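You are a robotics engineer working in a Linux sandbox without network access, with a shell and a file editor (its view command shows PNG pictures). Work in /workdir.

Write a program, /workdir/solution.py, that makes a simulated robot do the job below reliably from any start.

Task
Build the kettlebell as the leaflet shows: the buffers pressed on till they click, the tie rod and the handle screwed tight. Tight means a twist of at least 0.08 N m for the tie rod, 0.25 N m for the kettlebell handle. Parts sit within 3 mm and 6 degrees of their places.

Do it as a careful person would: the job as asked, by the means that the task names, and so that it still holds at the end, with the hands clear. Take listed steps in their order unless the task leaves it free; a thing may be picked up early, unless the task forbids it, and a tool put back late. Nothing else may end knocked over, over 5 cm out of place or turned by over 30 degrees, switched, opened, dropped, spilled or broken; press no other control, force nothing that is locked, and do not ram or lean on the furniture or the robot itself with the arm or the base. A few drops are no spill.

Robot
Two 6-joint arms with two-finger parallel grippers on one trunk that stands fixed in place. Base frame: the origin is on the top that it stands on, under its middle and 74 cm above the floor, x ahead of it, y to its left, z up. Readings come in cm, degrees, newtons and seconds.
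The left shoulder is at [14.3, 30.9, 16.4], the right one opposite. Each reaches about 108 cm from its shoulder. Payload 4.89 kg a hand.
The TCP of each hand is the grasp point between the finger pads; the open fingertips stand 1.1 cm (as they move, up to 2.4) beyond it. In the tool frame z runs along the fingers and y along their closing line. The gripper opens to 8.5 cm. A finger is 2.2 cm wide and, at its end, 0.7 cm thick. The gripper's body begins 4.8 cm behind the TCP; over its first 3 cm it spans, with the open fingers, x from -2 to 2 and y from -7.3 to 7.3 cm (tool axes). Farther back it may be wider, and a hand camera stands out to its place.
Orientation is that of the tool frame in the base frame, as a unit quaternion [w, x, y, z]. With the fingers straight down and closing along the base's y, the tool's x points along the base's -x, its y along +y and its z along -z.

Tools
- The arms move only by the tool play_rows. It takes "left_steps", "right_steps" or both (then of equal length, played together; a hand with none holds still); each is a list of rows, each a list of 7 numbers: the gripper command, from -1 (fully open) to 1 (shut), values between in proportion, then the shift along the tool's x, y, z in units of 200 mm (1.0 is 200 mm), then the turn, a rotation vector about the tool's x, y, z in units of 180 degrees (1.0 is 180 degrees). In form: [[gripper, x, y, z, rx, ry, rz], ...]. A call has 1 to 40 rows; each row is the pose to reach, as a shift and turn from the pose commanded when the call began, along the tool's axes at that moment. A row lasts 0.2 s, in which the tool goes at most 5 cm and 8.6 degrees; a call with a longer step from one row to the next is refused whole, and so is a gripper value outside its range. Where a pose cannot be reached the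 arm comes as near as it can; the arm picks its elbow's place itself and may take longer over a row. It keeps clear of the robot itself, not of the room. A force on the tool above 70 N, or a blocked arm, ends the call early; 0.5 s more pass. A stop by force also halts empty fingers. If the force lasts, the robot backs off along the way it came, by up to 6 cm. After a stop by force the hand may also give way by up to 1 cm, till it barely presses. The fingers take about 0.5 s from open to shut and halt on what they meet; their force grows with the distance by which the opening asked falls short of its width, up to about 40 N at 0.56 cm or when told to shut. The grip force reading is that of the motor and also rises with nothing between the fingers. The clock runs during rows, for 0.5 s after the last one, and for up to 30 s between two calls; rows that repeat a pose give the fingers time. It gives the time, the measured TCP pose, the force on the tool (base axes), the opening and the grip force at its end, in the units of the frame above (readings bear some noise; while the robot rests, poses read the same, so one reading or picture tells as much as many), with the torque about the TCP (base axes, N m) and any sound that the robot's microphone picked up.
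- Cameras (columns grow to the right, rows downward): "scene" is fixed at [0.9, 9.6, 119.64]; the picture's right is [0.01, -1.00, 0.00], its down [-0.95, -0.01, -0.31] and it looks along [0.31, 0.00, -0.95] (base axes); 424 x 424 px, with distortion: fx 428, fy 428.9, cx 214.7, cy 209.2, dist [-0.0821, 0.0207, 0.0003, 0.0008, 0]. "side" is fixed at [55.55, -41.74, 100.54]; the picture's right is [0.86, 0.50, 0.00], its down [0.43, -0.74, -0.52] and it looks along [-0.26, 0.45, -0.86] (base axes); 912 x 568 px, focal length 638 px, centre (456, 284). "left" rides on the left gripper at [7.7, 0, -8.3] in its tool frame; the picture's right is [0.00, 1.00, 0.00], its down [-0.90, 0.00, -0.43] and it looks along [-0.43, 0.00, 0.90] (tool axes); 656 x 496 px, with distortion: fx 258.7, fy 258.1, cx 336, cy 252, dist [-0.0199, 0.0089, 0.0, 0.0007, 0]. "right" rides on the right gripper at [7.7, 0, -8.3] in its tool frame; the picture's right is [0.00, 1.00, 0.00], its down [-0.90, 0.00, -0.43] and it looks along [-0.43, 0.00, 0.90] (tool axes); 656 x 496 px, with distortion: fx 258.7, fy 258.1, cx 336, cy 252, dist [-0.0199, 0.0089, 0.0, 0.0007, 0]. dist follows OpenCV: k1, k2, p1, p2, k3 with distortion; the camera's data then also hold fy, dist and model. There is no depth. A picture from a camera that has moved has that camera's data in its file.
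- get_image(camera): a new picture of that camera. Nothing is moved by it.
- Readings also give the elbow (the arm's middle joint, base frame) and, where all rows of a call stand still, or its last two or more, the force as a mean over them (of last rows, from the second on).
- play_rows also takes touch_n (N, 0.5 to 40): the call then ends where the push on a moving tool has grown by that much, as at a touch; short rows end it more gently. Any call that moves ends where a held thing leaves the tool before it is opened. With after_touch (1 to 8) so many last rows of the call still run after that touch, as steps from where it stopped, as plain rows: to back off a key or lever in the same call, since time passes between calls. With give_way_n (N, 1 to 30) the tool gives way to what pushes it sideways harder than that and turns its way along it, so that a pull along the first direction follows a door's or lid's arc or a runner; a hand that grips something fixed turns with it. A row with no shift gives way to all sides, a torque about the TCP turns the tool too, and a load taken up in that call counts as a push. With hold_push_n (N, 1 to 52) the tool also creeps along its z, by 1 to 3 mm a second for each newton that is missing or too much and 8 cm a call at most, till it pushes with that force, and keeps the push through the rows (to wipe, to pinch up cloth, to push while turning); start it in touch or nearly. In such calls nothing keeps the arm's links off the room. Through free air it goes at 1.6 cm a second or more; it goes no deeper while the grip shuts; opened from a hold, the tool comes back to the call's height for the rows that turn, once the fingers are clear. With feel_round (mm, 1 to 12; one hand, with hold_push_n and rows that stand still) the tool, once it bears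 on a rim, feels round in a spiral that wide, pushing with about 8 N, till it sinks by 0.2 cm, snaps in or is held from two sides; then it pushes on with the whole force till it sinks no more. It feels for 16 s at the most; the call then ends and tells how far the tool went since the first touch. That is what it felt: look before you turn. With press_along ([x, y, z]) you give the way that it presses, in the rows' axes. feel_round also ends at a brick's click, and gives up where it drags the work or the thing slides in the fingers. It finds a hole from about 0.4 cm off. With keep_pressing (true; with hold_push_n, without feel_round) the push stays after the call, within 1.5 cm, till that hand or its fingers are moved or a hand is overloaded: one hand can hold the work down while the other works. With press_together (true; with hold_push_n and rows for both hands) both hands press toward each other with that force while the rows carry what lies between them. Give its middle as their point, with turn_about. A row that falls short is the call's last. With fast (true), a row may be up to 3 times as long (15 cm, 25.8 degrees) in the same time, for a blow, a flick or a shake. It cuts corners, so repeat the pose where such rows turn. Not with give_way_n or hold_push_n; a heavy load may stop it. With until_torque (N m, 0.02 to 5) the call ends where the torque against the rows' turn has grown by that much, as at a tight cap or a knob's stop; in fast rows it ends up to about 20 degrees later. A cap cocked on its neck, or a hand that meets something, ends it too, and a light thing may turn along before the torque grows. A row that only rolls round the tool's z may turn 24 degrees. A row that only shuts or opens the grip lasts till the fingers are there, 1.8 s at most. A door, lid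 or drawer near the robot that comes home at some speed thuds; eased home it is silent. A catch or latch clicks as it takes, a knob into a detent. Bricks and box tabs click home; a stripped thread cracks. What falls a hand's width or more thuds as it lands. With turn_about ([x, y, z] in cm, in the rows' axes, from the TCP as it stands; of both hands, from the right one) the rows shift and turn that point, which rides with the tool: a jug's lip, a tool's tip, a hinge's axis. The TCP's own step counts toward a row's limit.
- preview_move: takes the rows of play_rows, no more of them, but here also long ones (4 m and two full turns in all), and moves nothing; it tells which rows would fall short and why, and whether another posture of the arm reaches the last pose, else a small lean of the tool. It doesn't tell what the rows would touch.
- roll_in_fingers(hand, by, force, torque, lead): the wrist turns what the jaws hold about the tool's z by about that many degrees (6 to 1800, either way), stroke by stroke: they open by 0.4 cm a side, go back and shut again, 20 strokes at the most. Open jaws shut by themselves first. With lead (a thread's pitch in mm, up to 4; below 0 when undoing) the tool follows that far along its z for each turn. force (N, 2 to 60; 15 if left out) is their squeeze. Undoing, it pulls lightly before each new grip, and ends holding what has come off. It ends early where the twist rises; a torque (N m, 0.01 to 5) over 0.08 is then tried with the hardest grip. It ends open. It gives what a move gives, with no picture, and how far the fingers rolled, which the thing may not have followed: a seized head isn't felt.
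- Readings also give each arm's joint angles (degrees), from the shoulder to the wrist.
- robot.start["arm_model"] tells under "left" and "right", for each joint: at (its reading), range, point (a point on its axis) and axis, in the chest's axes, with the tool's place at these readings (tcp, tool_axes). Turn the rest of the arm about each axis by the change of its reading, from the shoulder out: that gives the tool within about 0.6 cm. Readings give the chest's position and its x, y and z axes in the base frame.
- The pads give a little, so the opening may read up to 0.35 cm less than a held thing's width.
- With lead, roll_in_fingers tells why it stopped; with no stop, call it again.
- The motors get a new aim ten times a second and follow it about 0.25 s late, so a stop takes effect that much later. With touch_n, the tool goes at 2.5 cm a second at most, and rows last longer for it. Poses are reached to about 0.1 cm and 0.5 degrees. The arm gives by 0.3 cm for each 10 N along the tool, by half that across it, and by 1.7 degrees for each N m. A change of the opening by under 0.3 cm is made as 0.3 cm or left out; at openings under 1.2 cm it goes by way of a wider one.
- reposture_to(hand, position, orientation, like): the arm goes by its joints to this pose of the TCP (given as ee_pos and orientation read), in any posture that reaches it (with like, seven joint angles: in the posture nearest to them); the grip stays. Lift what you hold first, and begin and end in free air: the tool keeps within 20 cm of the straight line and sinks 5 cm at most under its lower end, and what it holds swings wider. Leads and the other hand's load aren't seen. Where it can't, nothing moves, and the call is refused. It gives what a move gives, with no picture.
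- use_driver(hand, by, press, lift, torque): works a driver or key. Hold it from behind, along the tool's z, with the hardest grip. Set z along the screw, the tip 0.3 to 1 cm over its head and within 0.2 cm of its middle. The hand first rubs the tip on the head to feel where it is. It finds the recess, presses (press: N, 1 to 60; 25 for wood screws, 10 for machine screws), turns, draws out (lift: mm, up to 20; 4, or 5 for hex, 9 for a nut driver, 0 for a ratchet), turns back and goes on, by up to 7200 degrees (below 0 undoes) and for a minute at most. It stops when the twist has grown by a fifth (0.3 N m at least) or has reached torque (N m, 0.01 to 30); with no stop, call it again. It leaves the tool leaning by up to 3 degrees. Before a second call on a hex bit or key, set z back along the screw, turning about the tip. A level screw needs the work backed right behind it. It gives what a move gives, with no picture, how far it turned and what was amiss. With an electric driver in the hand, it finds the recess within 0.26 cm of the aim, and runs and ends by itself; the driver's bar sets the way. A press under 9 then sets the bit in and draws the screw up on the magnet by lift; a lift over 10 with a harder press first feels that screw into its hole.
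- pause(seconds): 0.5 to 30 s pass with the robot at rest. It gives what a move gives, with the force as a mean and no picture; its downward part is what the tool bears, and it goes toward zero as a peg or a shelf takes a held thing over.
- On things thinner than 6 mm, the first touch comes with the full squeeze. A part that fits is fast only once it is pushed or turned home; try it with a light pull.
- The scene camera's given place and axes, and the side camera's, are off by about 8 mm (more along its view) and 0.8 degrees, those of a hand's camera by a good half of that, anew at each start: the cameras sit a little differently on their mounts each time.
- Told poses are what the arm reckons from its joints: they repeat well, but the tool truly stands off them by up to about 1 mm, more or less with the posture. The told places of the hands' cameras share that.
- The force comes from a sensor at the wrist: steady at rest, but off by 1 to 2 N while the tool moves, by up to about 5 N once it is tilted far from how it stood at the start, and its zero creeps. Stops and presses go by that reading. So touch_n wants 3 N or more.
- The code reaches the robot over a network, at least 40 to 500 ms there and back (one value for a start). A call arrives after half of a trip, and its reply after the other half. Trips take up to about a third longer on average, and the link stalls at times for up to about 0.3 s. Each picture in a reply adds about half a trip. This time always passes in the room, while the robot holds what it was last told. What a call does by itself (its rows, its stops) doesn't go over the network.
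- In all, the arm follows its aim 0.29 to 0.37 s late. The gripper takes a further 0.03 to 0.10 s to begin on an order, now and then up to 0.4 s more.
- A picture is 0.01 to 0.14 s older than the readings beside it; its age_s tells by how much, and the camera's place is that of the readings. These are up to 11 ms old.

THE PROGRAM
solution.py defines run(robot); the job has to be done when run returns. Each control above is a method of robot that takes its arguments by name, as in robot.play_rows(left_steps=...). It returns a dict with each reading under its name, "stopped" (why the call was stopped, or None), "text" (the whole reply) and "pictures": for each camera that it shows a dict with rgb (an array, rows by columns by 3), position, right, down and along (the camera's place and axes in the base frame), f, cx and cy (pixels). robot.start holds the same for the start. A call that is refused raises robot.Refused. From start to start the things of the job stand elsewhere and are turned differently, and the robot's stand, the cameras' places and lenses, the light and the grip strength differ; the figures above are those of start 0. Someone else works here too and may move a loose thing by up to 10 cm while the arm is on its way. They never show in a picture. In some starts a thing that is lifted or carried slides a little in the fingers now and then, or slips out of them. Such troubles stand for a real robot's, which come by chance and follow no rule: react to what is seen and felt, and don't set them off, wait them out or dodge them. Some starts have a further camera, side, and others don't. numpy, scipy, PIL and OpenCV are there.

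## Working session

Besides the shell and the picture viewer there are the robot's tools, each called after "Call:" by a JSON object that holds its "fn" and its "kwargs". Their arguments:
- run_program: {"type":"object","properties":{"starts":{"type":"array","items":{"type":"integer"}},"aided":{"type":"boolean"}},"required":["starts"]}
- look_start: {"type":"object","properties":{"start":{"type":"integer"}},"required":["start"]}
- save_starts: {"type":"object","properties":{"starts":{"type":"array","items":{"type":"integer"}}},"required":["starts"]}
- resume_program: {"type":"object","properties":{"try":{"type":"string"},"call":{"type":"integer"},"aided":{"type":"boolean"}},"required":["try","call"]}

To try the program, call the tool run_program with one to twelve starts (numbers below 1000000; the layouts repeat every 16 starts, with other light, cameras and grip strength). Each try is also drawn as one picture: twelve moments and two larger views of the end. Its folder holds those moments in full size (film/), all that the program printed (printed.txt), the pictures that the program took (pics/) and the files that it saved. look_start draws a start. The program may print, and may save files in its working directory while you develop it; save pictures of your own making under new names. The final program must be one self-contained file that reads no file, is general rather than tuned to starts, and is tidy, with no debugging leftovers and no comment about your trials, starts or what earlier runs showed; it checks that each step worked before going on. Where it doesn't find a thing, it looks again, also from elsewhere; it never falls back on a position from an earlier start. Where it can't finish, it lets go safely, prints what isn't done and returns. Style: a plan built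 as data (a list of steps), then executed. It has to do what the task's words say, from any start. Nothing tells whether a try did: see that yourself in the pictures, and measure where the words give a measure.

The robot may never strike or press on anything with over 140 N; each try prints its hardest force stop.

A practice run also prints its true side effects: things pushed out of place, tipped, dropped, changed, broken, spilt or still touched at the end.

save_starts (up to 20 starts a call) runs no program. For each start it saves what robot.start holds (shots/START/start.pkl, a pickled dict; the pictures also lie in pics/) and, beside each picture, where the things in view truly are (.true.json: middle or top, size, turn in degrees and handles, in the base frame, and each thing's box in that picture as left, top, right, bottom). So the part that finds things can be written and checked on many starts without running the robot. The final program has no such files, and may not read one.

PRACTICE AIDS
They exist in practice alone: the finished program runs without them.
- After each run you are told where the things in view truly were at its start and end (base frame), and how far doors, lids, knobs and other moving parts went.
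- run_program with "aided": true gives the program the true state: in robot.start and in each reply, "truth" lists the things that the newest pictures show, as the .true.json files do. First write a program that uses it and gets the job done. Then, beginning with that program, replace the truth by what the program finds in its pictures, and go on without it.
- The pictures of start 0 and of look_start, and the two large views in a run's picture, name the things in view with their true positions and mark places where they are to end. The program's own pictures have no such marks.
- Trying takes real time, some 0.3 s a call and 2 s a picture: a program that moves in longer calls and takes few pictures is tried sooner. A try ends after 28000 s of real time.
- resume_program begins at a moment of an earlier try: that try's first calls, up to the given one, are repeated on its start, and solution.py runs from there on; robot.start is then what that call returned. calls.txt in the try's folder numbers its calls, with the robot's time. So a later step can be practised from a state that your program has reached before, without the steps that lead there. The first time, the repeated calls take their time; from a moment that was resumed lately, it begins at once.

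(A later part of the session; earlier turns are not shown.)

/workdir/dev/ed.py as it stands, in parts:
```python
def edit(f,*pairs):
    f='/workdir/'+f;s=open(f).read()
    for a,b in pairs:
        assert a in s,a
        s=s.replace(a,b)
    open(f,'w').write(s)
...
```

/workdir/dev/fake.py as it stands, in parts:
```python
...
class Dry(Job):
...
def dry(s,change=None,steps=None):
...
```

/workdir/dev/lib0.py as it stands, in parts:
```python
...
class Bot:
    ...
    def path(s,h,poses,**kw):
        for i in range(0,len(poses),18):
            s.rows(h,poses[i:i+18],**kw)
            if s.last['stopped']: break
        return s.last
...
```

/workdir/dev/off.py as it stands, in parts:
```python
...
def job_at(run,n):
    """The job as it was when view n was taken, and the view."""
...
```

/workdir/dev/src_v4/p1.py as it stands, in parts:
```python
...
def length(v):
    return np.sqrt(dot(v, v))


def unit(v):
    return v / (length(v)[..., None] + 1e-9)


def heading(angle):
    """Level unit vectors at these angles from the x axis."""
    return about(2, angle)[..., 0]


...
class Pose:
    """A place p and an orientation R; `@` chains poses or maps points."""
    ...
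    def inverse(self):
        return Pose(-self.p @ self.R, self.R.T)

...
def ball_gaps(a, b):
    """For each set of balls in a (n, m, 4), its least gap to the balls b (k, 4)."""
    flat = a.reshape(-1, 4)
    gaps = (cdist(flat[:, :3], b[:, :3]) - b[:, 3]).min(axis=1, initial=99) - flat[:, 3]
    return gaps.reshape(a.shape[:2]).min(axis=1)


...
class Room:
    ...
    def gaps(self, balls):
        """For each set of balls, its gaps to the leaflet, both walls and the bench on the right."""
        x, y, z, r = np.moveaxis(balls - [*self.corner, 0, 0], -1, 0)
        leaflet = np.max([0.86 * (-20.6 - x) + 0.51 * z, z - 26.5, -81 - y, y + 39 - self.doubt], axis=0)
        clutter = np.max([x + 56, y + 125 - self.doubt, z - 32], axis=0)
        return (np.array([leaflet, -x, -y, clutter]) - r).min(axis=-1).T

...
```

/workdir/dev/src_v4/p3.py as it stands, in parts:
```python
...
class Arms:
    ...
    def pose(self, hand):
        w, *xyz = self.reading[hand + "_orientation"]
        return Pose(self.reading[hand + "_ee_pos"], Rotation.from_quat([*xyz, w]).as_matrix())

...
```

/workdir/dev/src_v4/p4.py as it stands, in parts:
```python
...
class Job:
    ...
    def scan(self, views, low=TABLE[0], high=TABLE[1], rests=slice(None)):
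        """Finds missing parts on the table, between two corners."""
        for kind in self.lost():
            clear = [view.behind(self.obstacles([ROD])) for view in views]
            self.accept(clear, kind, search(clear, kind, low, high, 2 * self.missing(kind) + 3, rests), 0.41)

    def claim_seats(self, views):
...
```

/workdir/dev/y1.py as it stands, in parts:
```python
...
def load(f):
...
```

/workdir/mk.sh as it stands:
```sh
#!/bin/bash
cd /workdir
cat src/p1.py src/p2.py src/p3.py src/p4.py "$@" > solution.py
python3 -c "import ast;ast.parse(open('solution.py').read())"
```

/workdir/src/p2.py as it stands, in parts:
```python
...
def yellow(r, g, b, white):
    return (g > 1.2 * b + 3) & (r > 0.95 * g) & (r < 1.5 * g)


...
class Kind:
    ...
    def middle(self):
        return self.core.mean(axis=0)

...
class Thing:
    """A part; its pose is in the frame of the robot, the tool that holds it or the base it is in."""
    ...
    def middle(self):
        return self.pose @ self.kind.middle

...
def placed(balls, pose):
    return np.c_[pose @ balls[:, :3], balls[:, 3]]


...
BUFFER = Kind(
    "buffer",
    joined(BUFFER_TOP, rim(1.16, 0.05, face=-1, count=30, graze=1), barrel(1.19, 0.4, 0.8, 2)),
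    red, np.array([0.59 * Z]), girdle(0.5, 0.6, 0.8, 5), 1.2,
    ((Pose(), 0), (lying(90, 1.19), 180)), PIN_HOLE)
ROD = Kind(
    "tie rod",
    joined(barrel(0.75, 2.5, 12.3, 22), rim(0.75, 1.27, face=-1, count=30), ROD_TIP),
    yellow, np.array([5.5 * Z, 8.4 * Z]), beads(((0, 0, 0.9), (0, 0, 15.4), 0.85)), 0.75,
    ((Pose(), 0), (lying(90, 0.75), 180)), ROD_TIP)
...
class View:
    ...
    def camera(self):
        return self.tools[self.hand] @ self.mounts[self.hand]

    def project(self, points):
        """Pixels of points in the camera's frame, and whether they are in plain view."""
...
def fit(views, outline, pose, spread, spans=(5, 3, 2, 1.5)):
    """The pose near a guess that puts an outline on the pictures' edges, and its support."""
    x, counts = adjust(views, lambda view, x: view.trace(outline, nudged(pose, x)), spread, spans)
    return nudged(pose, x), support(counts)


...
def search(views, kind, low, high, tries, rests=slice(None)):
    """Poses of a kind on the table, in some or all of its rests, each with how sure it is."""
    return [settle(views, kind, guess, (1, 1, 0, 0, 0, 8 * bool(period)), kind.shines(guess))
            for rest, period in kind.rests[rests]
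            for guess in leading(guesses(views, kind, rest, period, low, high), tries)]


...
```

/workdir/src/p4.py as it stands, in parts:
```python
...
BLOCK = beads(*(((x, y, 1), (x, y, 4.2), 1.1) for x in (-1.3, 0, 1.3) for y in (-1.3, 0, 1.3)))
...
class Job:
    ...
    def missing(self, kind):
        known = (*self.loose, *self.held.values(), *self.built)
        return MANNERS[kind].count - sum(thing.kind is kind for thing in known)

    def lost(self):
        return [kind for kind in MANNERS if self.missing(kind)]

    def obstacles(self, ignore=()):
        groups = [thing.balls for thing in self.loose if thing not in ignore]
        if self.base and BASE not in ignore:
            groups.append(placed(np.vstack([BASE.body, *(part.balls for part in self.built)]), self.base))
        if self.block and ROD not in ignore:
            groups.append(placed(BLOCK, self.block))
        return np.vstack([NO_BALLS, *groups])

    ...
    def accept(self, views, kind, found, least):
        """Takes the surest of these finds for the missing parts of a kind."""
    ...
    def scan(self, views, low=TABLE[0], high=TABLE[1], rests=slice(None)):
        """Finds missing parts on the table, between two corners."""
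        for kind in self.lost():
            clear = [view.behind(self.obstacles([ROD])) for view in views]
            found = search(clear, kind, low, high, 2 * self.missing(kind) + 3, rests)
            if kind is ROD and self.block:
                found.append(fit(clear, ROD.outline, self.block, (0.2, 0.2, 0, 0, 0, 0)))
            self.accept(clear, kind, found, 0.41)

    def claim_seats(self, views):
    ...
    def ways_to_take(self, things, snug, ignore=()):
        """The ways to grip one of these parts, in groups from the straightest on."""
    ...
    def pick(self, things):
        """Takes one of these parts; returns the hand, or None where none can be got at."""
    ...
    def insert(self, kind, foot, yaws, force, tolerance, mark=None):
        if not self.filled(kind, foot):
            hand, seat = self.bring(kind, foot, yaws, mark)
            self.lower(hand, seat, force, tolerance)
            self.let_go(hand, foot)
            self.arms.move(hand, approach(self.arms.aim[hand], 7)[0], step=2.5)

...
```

```bash
cd /workdir && python3 - <<'E'
import sys; sys.path.insert(0,'dev')
from ed import edit,swap
edit('src/p4.py',("""            found = search(clear, kind, low, high, 2 * self.missing(kind) + 3, rests)
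            if kind is ROD and self.block:
                found.append(fit(clear, ROD.outline, self.block, (0.2, 0.2, 0, 0, 0, 0)))
            self.accept(clear, kind, found, 0.41)
""","""            self.accept(clear, kind, search(clear, kind, low, high, 2 * self.missing(kind) + 3, rests), 0.41)
"""))
E
./mk.sh; grep -n "search weight\|missing \[\|> take\|put_down\|Setback\|shove" runs/043_start74/log.txt | cut -c1-240 | head -30
cat > dev/y8.py <<'E'
"""Colour at the rod's core points: in the block, and where the block is empty."""
from y1 import *
import os
part=int(sys.argv[1]);out=[]
for run in sorted(glob.glob('/workdir/runs/0[2-4]*_start*'))[part::2]:
    fs=sorted(glob.glob(run+'/v*.pkl'),key=lambda f:int(f.split('/v')[-1][:-4]))
    if len(fs)<60: continue
    block=None
    for f in fs[22:]:
        d=pickle.load(open(f,'rb'));s=d['state']
        if s['block'] is None: continue
        block=block or Pose(*s['block'])
        full=any(n=='tie rod' and length(p[0]-block.p)<1 for n,p in s['loose']);empty=any(n=='tie rod' for n,_ in s['built'])
        if not(full or empty) or '043_start79' in run and not 68<int(f.split('/v')[-1][:-4])<76: continue
        _,v=load(f);P=block@ROD.core;px,seen=v.project(v.camera.inverse()@P)
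        if seen.all() and v.camera.p[2]>24:
            out.append((os.path.basename(run),empty,math.degrees(math.acos(unit(v.camera.p-P[0])[2])),v.pick(v.colours,px),v.pick(v.image,px)))
pickle.dump(out,open(f'/tmp/o{part}.pkl','wb'))
E
cd dev && (python3 y8.py 0 & python3 y8.py 1; wait); python3 - <<'E'
import pickle,numpy as np
np.set_printoptions(precision=2,suppress=True)
O=pickle.load(open('/tmp/o0.pkl','rb'))+pickle.load(open('/tmp/o1.pkl','rb'))
for empty in (False,True):
  for lo,hi in ((0,10),(10,20),(20,90)):
    S=[o for o in O if o[1]==empty and lo<=o[2]<hi]
    if not S: continue
    B=np.vstack([o[3] for o in S]);R=np.vstack([o[4] for o in S])
    y=lambda C,t:np.mean((C[:,1]>t*C[:,2]+3)&(C[:,0]>.95*C[:,1])&(C[:,0]<1.5*C[:,1])).round(2)
    print('empty' if empty else 'rod  ',lo,hi,len(S),'raw1.3',y(R,1.3),'bal',{t:y(B,t) for t in (1.3,1.27,1.25,1.2)},'g/b',np.percentile((B[:,1]-3)/B[:,2],(5,25,50,75,95)),'r/g',np.percentile(B[:,0]/B[:,1],(5,50,95)))
E
```

```text
95:  search weight [22.5 12. ]0.62 [15.8 24. ]0.72 [20.7 34.2]0.72 [28.2 29.9]0.66 [30.1 39.9]0.62 [-0.6  3.3]0.33 [-1.1 -3.4]0.43 [41.1 25.3]0.31 [50.4  9.1]0.25 [ 49.1 -11.4]0.24 [ 4.4 -0.6]0.34 [11.4 44.9]0.30 [ 41.1 -43.9]0.25
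96:  =  missing [weight] (8.0s)
98:  search weight [36.5  2.2]0.27 [ 25.1 -12.2]0.33 [-10.3   2.2]0.31
99:  =  missing [weight] (56.5s)
111:  search weight [ 22.7 -26.2]0.21 [ 49.2 -11. ]0.25 [ 25.2 -10.9]0.24 [45.6 -1.7]0.25 [ 31.6 -12.9]0.22 [ 47.2 -14.6]0.21
112:  =  missing [weight] (3.2s)
133:  search weight [15.2 25.5]0.21 [ 4.3 35.9]0.26 [24.4 32. ]0.23 [18.9 35.2]0.26 [11.4 39.9]0.25
134:  =  missing [weight] (3.0s)
149:  search weight [30.3 39. ]0.26 [32.6 30. ]0.27 [31.7 52.9]0.24 [28.4 54.5]0.34 [22.1 52.7]0.30
150:  =  missing [weight] (1.5s)
163:  search weight [  3.2 -36.6]0.27 [  8.4 -36.7]0.25 [ 12.3 -38.9]0.25 [ 11.7 -36.6]0.32 [ 20.6 -32.4]0.24 [ 26.2 -13.3]0.29 [  9.6 -33. ]0.26
164:  =  missing [weight] (3.5s)
177:  search weight [21.4 12.5]0.37 [-0.4  3.5]0.41 [2.8 2.5]0.25 [ 1.5 26.2]0.29 [15.1 22.7]0.32 [22.3  1.8]0.36 [20.4 -0.6]0.27
178:  =  missing [weight] (4.2s)
190:  search weight [ 40.7 -46.7]0.32 [ 44.3 -46.7]0.31 [ 35.5 -49.1]0.30 [ 43. -51.]0.32 [ 35.5 -52.1]0.41 [ 34.4 -49.5]0.41 [ 33.6 -48.6]0.21
191:  =  missing [weight] (3.6s)
204:  search weight [41.8 13.9]0.41 [38.7 11.5]0.28 [41.3 17.3]0.33 [41.8 25.8]0.64 [30.5  4.8]0.38
205:  =  missing [] (3.4s)
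209:  > take left carrier<[37.9  15.51  0.  ] yaw 37.1 lean 0.0> rank 0 False
259:  > take right weight<[22.47 11.97  0.  ] yaw 0.0 lean 0.0> rank 0 False
310:  > take right weight<[15.75 24.04  0.  ] yaw 0.0 lean 0.0> rank 0 False
361:  > take left weight<[41.83 25.8   0.  ] yaw 0.0 lean 0.0> rank 0 False
412:  > take left weight<[28.22 29.88  0.  ] yaw 0.0 lean 0.0> rank 0 False
465:  > take right weight<[30.1  39.91  0.  ] yaw 0.0 lean 0.0> rank 0 False
516:  > take right weight<[20.74 34.23  0.  ] yaw 0.0 lean 0.0> rank 0 False
568:  > take left buffer<[  9.11 -18.53   0.  ] yaw 0.0 lean 0.0> rank 0 False
633:  > take left buffer<[ 20.52 -29.7    0.  ] yaw 0.0 lean 0.0> rank 0 False
696:  > take left buffer<[ 41.64 -14.34   0.  ] yaw 0.0 lean 0.0> rank 0 False
759:  > take left buffer<[ 17.37 -21.66   0.  ] yaw 0.0 lean 0.0> rank 0 False
823:  > take right buffer<[ 27.09 -45.04   0.  ] yaw 0.0 lean 0.0> rank 15 False
rod   0 10 14 raw1.3 0.71 bal {1.3: np.float64(0.89), 1.27: np.float64(0.93), 1.25: np.float64(0.93), 1.2: np.float64(1.0)} g/b [1.26 1.33 1.36 1.39 1.46] r/g [1.08 1.12 1.2 ]
rod   10 20 224 raw1.3 0.96 bal {1.3: np.float64(0.99), 1.27: np.float64(0.99), 1.25: np.float64(1.0), 1.2: np.float64(1.0)} g/b [1.34 1.39 1.43 1.51 1.62] r/g [1.14 1.2  1.26]
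rod   20 90 920 raw1.3 0.94 bal {1.3: np.float64(0.94), 1.27: np.float64(0.95), 1.25: np.float64(0.95), 1.2: np.float64(0.95)} g/b [0.96 1.5  1.6  1.77 1.93] r/g [1.02 1.19 1.33]
empty 0 10 26 raw1.3 0.04 bal {1.3: np.float64(0.04), 1.27: np.float64(0.04), 1.25: np.float64(0.06), 1.2: np.float64(0.1)} g/b [0.94 0.97 1.02 1.08 1.25] r/g [0.99 1.1  1.26]
empty 10 20 106 raw1.3 0.08 bal {1.3: np.float64(0.08), 1.27: np.float64(0.12), 1.25: np.float64(0.18), 1.2: np.float64(0.51)} g/b [1.05 1.17 1.2  1.23 1.35] r/g [1.12 1.18 1.38]
empty 20 90 566 raw1.3 0.31 bal {1.3: np.float64(0.35), 1.27: np.float64(0.39), 1.25: np.float64(0.43), 1.2: np.float64(0.68)} g/b [0.85 1.17 1.23 1.37 1.55] r/g [0.97 1.17 1.44]
```

```bash
cd /workdir && sed -i 's/(g > 1.2 \* b + 3)/(g > 1.25 * b + 3)/' src/p2.py && ./mk.sh && cat > dev/y9.py <<'E'
from off import *
job,_=job_at('043_start79',69);V=[job_at('043_start79',k)[1] for k in (69,70,71)]
point=np.array([37.04,-5.63,0.59]);low,high=point[:2]-14,point[:2]+14
job.loose=[t for t in job.loose if np.abs(t.middle-point)[:2].max()>13];print('lost',[k.name for k in job.lost()])
job.scan(V,low,high);print('lost',[k.name for k in job.lost()],[(t.kind.name,t.pose.p.round(1)) for t in job.loose[-3:]])
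job.loose=[t for t in job.loose if t.kind is not ROD]
job.accept(V,ROD,[(Pose((37.4,18.7,0)),0.55)],0.41);print('false rod taken:',not job.lost())
E
cd dev && python3 y9.py; (python3 y7.py 0 > o1.txt 2>&1 & python3 y7.py 1 > o2.txt 2>&1; wait); cat o1.txt o2.txt | grep -v "lost \[\] odd \[\]"; cat o1.txt o2.txt | wc -l
```

```text
lost ['tie rod', 'buffer']
lost [] [('tie rod', array([30.5, -3.5,  0. ])), ('buffer', array([ 36.8, -12.4,   0. ])), ('buffer', array([25.7, -1.3,  0. ]))]
false rod taken: False
043_start74 12 lost [] odd [('weight', array([42., 26.,  3.]))] 7s empty block max 0.65
028_start42 12 lost [] odd [('weight', array([42., 26.,  3.]))] 7s empty block max 0.70
65
```

```bash
cd /workdir/dev && cat > rnd3.py <<'E'
"""Whole plan with the rod's block set close to the base, on any side."""
from fake import *
Dry.survey=lambda s:s.notes.append('SURVEY')
off.ATTEMPTS=5
for seed in range(int(sys.argv[1]),int(sys.argv[2])):
    rng=np.random.default_rng(seed);s=seed%16;info=[]
    def change(job):
        t=[t for t in job.loose if t.kind is ROD][0];job.loose.remove(t)
        for k in range(999):
            a,r=rng.uniform(0,360),rng.uniform(12,13.5);P=Pose(job.base.p+r*heading(a))
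            B=np.vstack([Thing(ROD,P).balls,placed(BLOCK,P)])[None]
            if ball_gaps(B,np.vstack([job.obstacles([ROD]),*job.mover.fixed.values()]))[0]>1 and job.mover.room.gaps(B).min()>3: break
        job.block=P;job.loose.append(Thing(ROD,P));info.append(f'{a:.0f} {r:.1f}')
    job,res=dry(s,change);print(seed,*info,res[:300],flush=True)
E
(timeout 550 python3 rnd3.py 0 16 > o1.txt 2>&1 & timeout 550 python3 rnd3.py 16 32 > o2.txt 2>&1; wait); cat o1.txt o2.txt
```

```text
0 229 12.4 0 ok calls 358 rows 1750 noway 17 ['relay weight 15->lean0', 'relay weight 30->lean0', 'relay buffer 15->lean0', 'relay buffer 15->lean0'] 25s
1 184 13.4 1 ok calls 320 rows 1584 noway 1 ['relay buffer 15->lean0'] 8s
2 94 12.4 2 ok calls 342 rows 1646 noway 2 ['relay weight 15->lean0', 'relay weight 15->lean0', 'relay buffer 30->lean0'] 17s
3 172 12.2 3 ok calls 329 rows 1530 noway 0 ['relay weight 15->lean0', 'relay buffer 15->lean0'] 12s
4 219 12.6 4 ok calls 326 rows 1624 noway 2 ['relay buffer 30->lean0'] 7s
5 147 12.1 5 ok calls 342 rows 1645 noway 1 ['relay weight 15->lean0', 'relay buffer 30->lean0', 'relay buffer 30->lean0'] 17s
6 194 12.5 6 FAIL press buffer 6 on its weight: Stuck('the buffer is out of reach')  calls 290 rows 1438 noway 3 ['relay weight 30->lean0', 'relay weight 30->lean0', 'relay buffer 15->lean0', 'relay buffer 15->lean0'] 61s
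7 225 13.3 7 ok calls 335 rows 1607 noway 35 ['relay weight 15->lean0', 'relay weight 30->lean0'] 18s
8 313 12.6 8 ok calls 320 rows 1518 noway 0 ['relay buffer 45->lean0'] 7s
9 313 12.4 9 ok calls 343 rows 1620 noway 1 ['relay buffer 15->lean0', 'relay shell 0->lean0', 'relay buffer 30->lean0'] 18s
10 298 12.2 10 ok calls 334 rows 1607 noway 1 ['relay buffer 15->lean0', 'relay buffer 15->lean0'] 11s
11 46 12.7 11 ok calls 323 rows 1561 noway 0 ['relay weight 30->lean0'] 8s
12 90 13.4 12 ok calls 333 rows 1553 noway 1 ['relay weight 15->lean0', 'relay weight 15->lean0'] 13s
13 311 13.3 13 ok calls 333 rows 1593 noway 1 ['relay weight 15->lean0', 'relay buffer 15->lean0', 'one watch'] 13s
14 299 12.5 14 ok calls 346 rows 1716 noway 2 ['relay weight 15->lean0', 'relay buffer 15->lean0', 'relay handle 90->lean96', 'one watch'] 17s
15 249 13.2 15 ok calls 342 rows 1678 noway 11 ['relay weight 15->lean0', 'relay buffer 15->lean0', 'relay buffer 30->lean0'] 17s
16 224 12.0 0 ok calls 360 rows 1788 noway 17 ['relay weight 15->lean0', 'relay weight 30->lean0', 'relay buffer 15->lean0', 'relay buffer 30->lean0'] 23s
17 304 12.2 1 ok calls 321 rows 1589 noway 5 ['relay buffer 15->lean0'] 9s
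18 101 12.1 2 ok calls 342 rows 1647 noway 2 ['relay weight 15->lean0', 'relay weight 15->lean0', 'relay buffer 30->lean0'] 17s
19 151 13.4 3 ok calls 318 rows 1494 noway 0 ['relay weight 15->lean0'] 8s
20 101 12.7 4 ok calls 318 rows 1531 noway 0 ['relay buffer 30->lean0'] 7s
21 256 12.1 5 ok calls 331 rows 1583 noway 1 ['relay weight 15->lean0', 'relay buffer 30->lean0'] 14s
22 132 12.3 6 ok calls 375 rows 1876 noway 3 ['relay weight 30->lean0', 'relay weight 30->lean0', 'relay buffer 15->lean0', 'relay buffer 15->lean0', 'relay buffer 15->lean0'] 27s
23 250 13.0 7 ok calls 333 rows 1598 noway 35 ['relay weight 15->lean0', 'relay weight 30->lean0'] 17s
24 207 12.8 8 FAIL press buffer 6 on its weight: Stuck('the buffer is out of reach')  calls 236 rows 1093 noway 0 [] 79s
25 58 12.0 9 ok calls 332 rows 1638 noway 3 ['relay buffer 15->lean0', 'shove 6.5 11s', 'snug buffer'] 21s
26 177 12.4 10 ok calls 335 rows 1610 noway 1 ['relay buffer 15->lean0', 'relay buffer 15->lean0'] 11s
27 251 12.5 11 ok calls 335 rows 1630 noway 6 ['relay weight 30->lean0', 'relay buffer 15->lean0'] 14s
28 276 12.0 12 ok calls 331 rows 1551 noway 1 ['relay weight 15->lean0', 'relay weight 15->lean0'] 14s
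29 18 12.8 13 ok calls 346 rows 1672 noway 1 ['relay weight 15->lean0', 'relay buffer 15->lean0', 'relay buffer 30->lean0', 'one watch'] 16s
30 144 12.9 14 ok calls 334 rows 1675 noway 2 ['relay weight 15->lean0', 'relay handle 90->lean96', 'one watch'] 12s
31 325 12.1 15 ok calls 340 rows 1681 noway 11 ['relay weight 15->lean0', 'relay buffer 15->lean0', 'relay buffer 30->lean0'] 18s
```

```bash
cd /workdir/dev && cat > rnd4.py <<'E'
from fake import *
Dry.survey=lambda s:s.notes.append('SURVEY')
off.ATTEMPTS=1
for seed in map(int,sys.argv[1:]):
    rng=np.random.default_rng(seed);s=seed%16;info=[]
    def change(job):
        t=[t for t in job.loose if t.kind is ROD][0];job.loose.remove(t)
        for k in range(999):
            a,r=rng.uniform(0,360),rng.uniform(12,13.5);P=Pose(job.base.p+r*heading(a))
            B=np.vstack([Thing(ROD,P).balls,placed(BLOCK,P)])[None]
            if ball_gaps(B,np.vstack([job.obstacles([ROD]),*job.mover.fixed.values()]))[0]>1 and job.mover.room.gaps(B).min()>3: break
        job.block=P;job.loose.append(Thing(ROD,P))
    job,res=dry(s,change);print(res[:260],[(t.kind.name,t.middle.round(1)) for t in job.loose],job.base.p)
    B=[t for t in job.loose if t.kind is BUFFER];rod=[t for t in job.loose if t.kind is ROD]
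    if B: print('takeable without the rod:',any(map(any,job.ways_to_take(B,True,rod))))
E
(python3 rnd4.py 6 > o1.txt 2>&1 & python3 rnd4.py 24 > o2.txt 2>&1; wait); cat o1.txt o2.txt
```

```text
6 FAIL press buffer 6 on its weight: Stuck('the buffer is out of reach')  calls 268 rows 1269 noway 3 ['relay weight 30->lean0', 'relay weight 30->lean0', 'relay buffer 15->lean0', 'relay buffer 15->lean0'] 29s [('shell', array([ 36.5, -30. ,   5. ])), ('handle', array([ 23.7, -49. ,   1.7])), ('buffer', array([17.8, -5.4,  0.6])), ('tie rod', array([ 17.2, -10.2,   7. ]))] [29.398 -7.199  0.   ]
takeable without the rod: False
8 FAIL press buffer 6 on its weight: Stuck('the buffer is out of reach')  calls 215 rows 926 noway 0 [] 16s [('shell', array([ 40.3, -24.4,   5. ])), ('handle', array([ 38.4, -44.5,   1.7])), ('buffer', array([ 7.8, -1.9,  0.6])), ('tie rod', array([22.4, -5. ,  7. ]))] [33.824  0.739  0.   ]
takeable without the rod: False
```

```bash
cd /workdir && ./mk.sh && awk 'length>110' solution.py; ./mk.sh dev/hook.py
```

```text
(no output)
```

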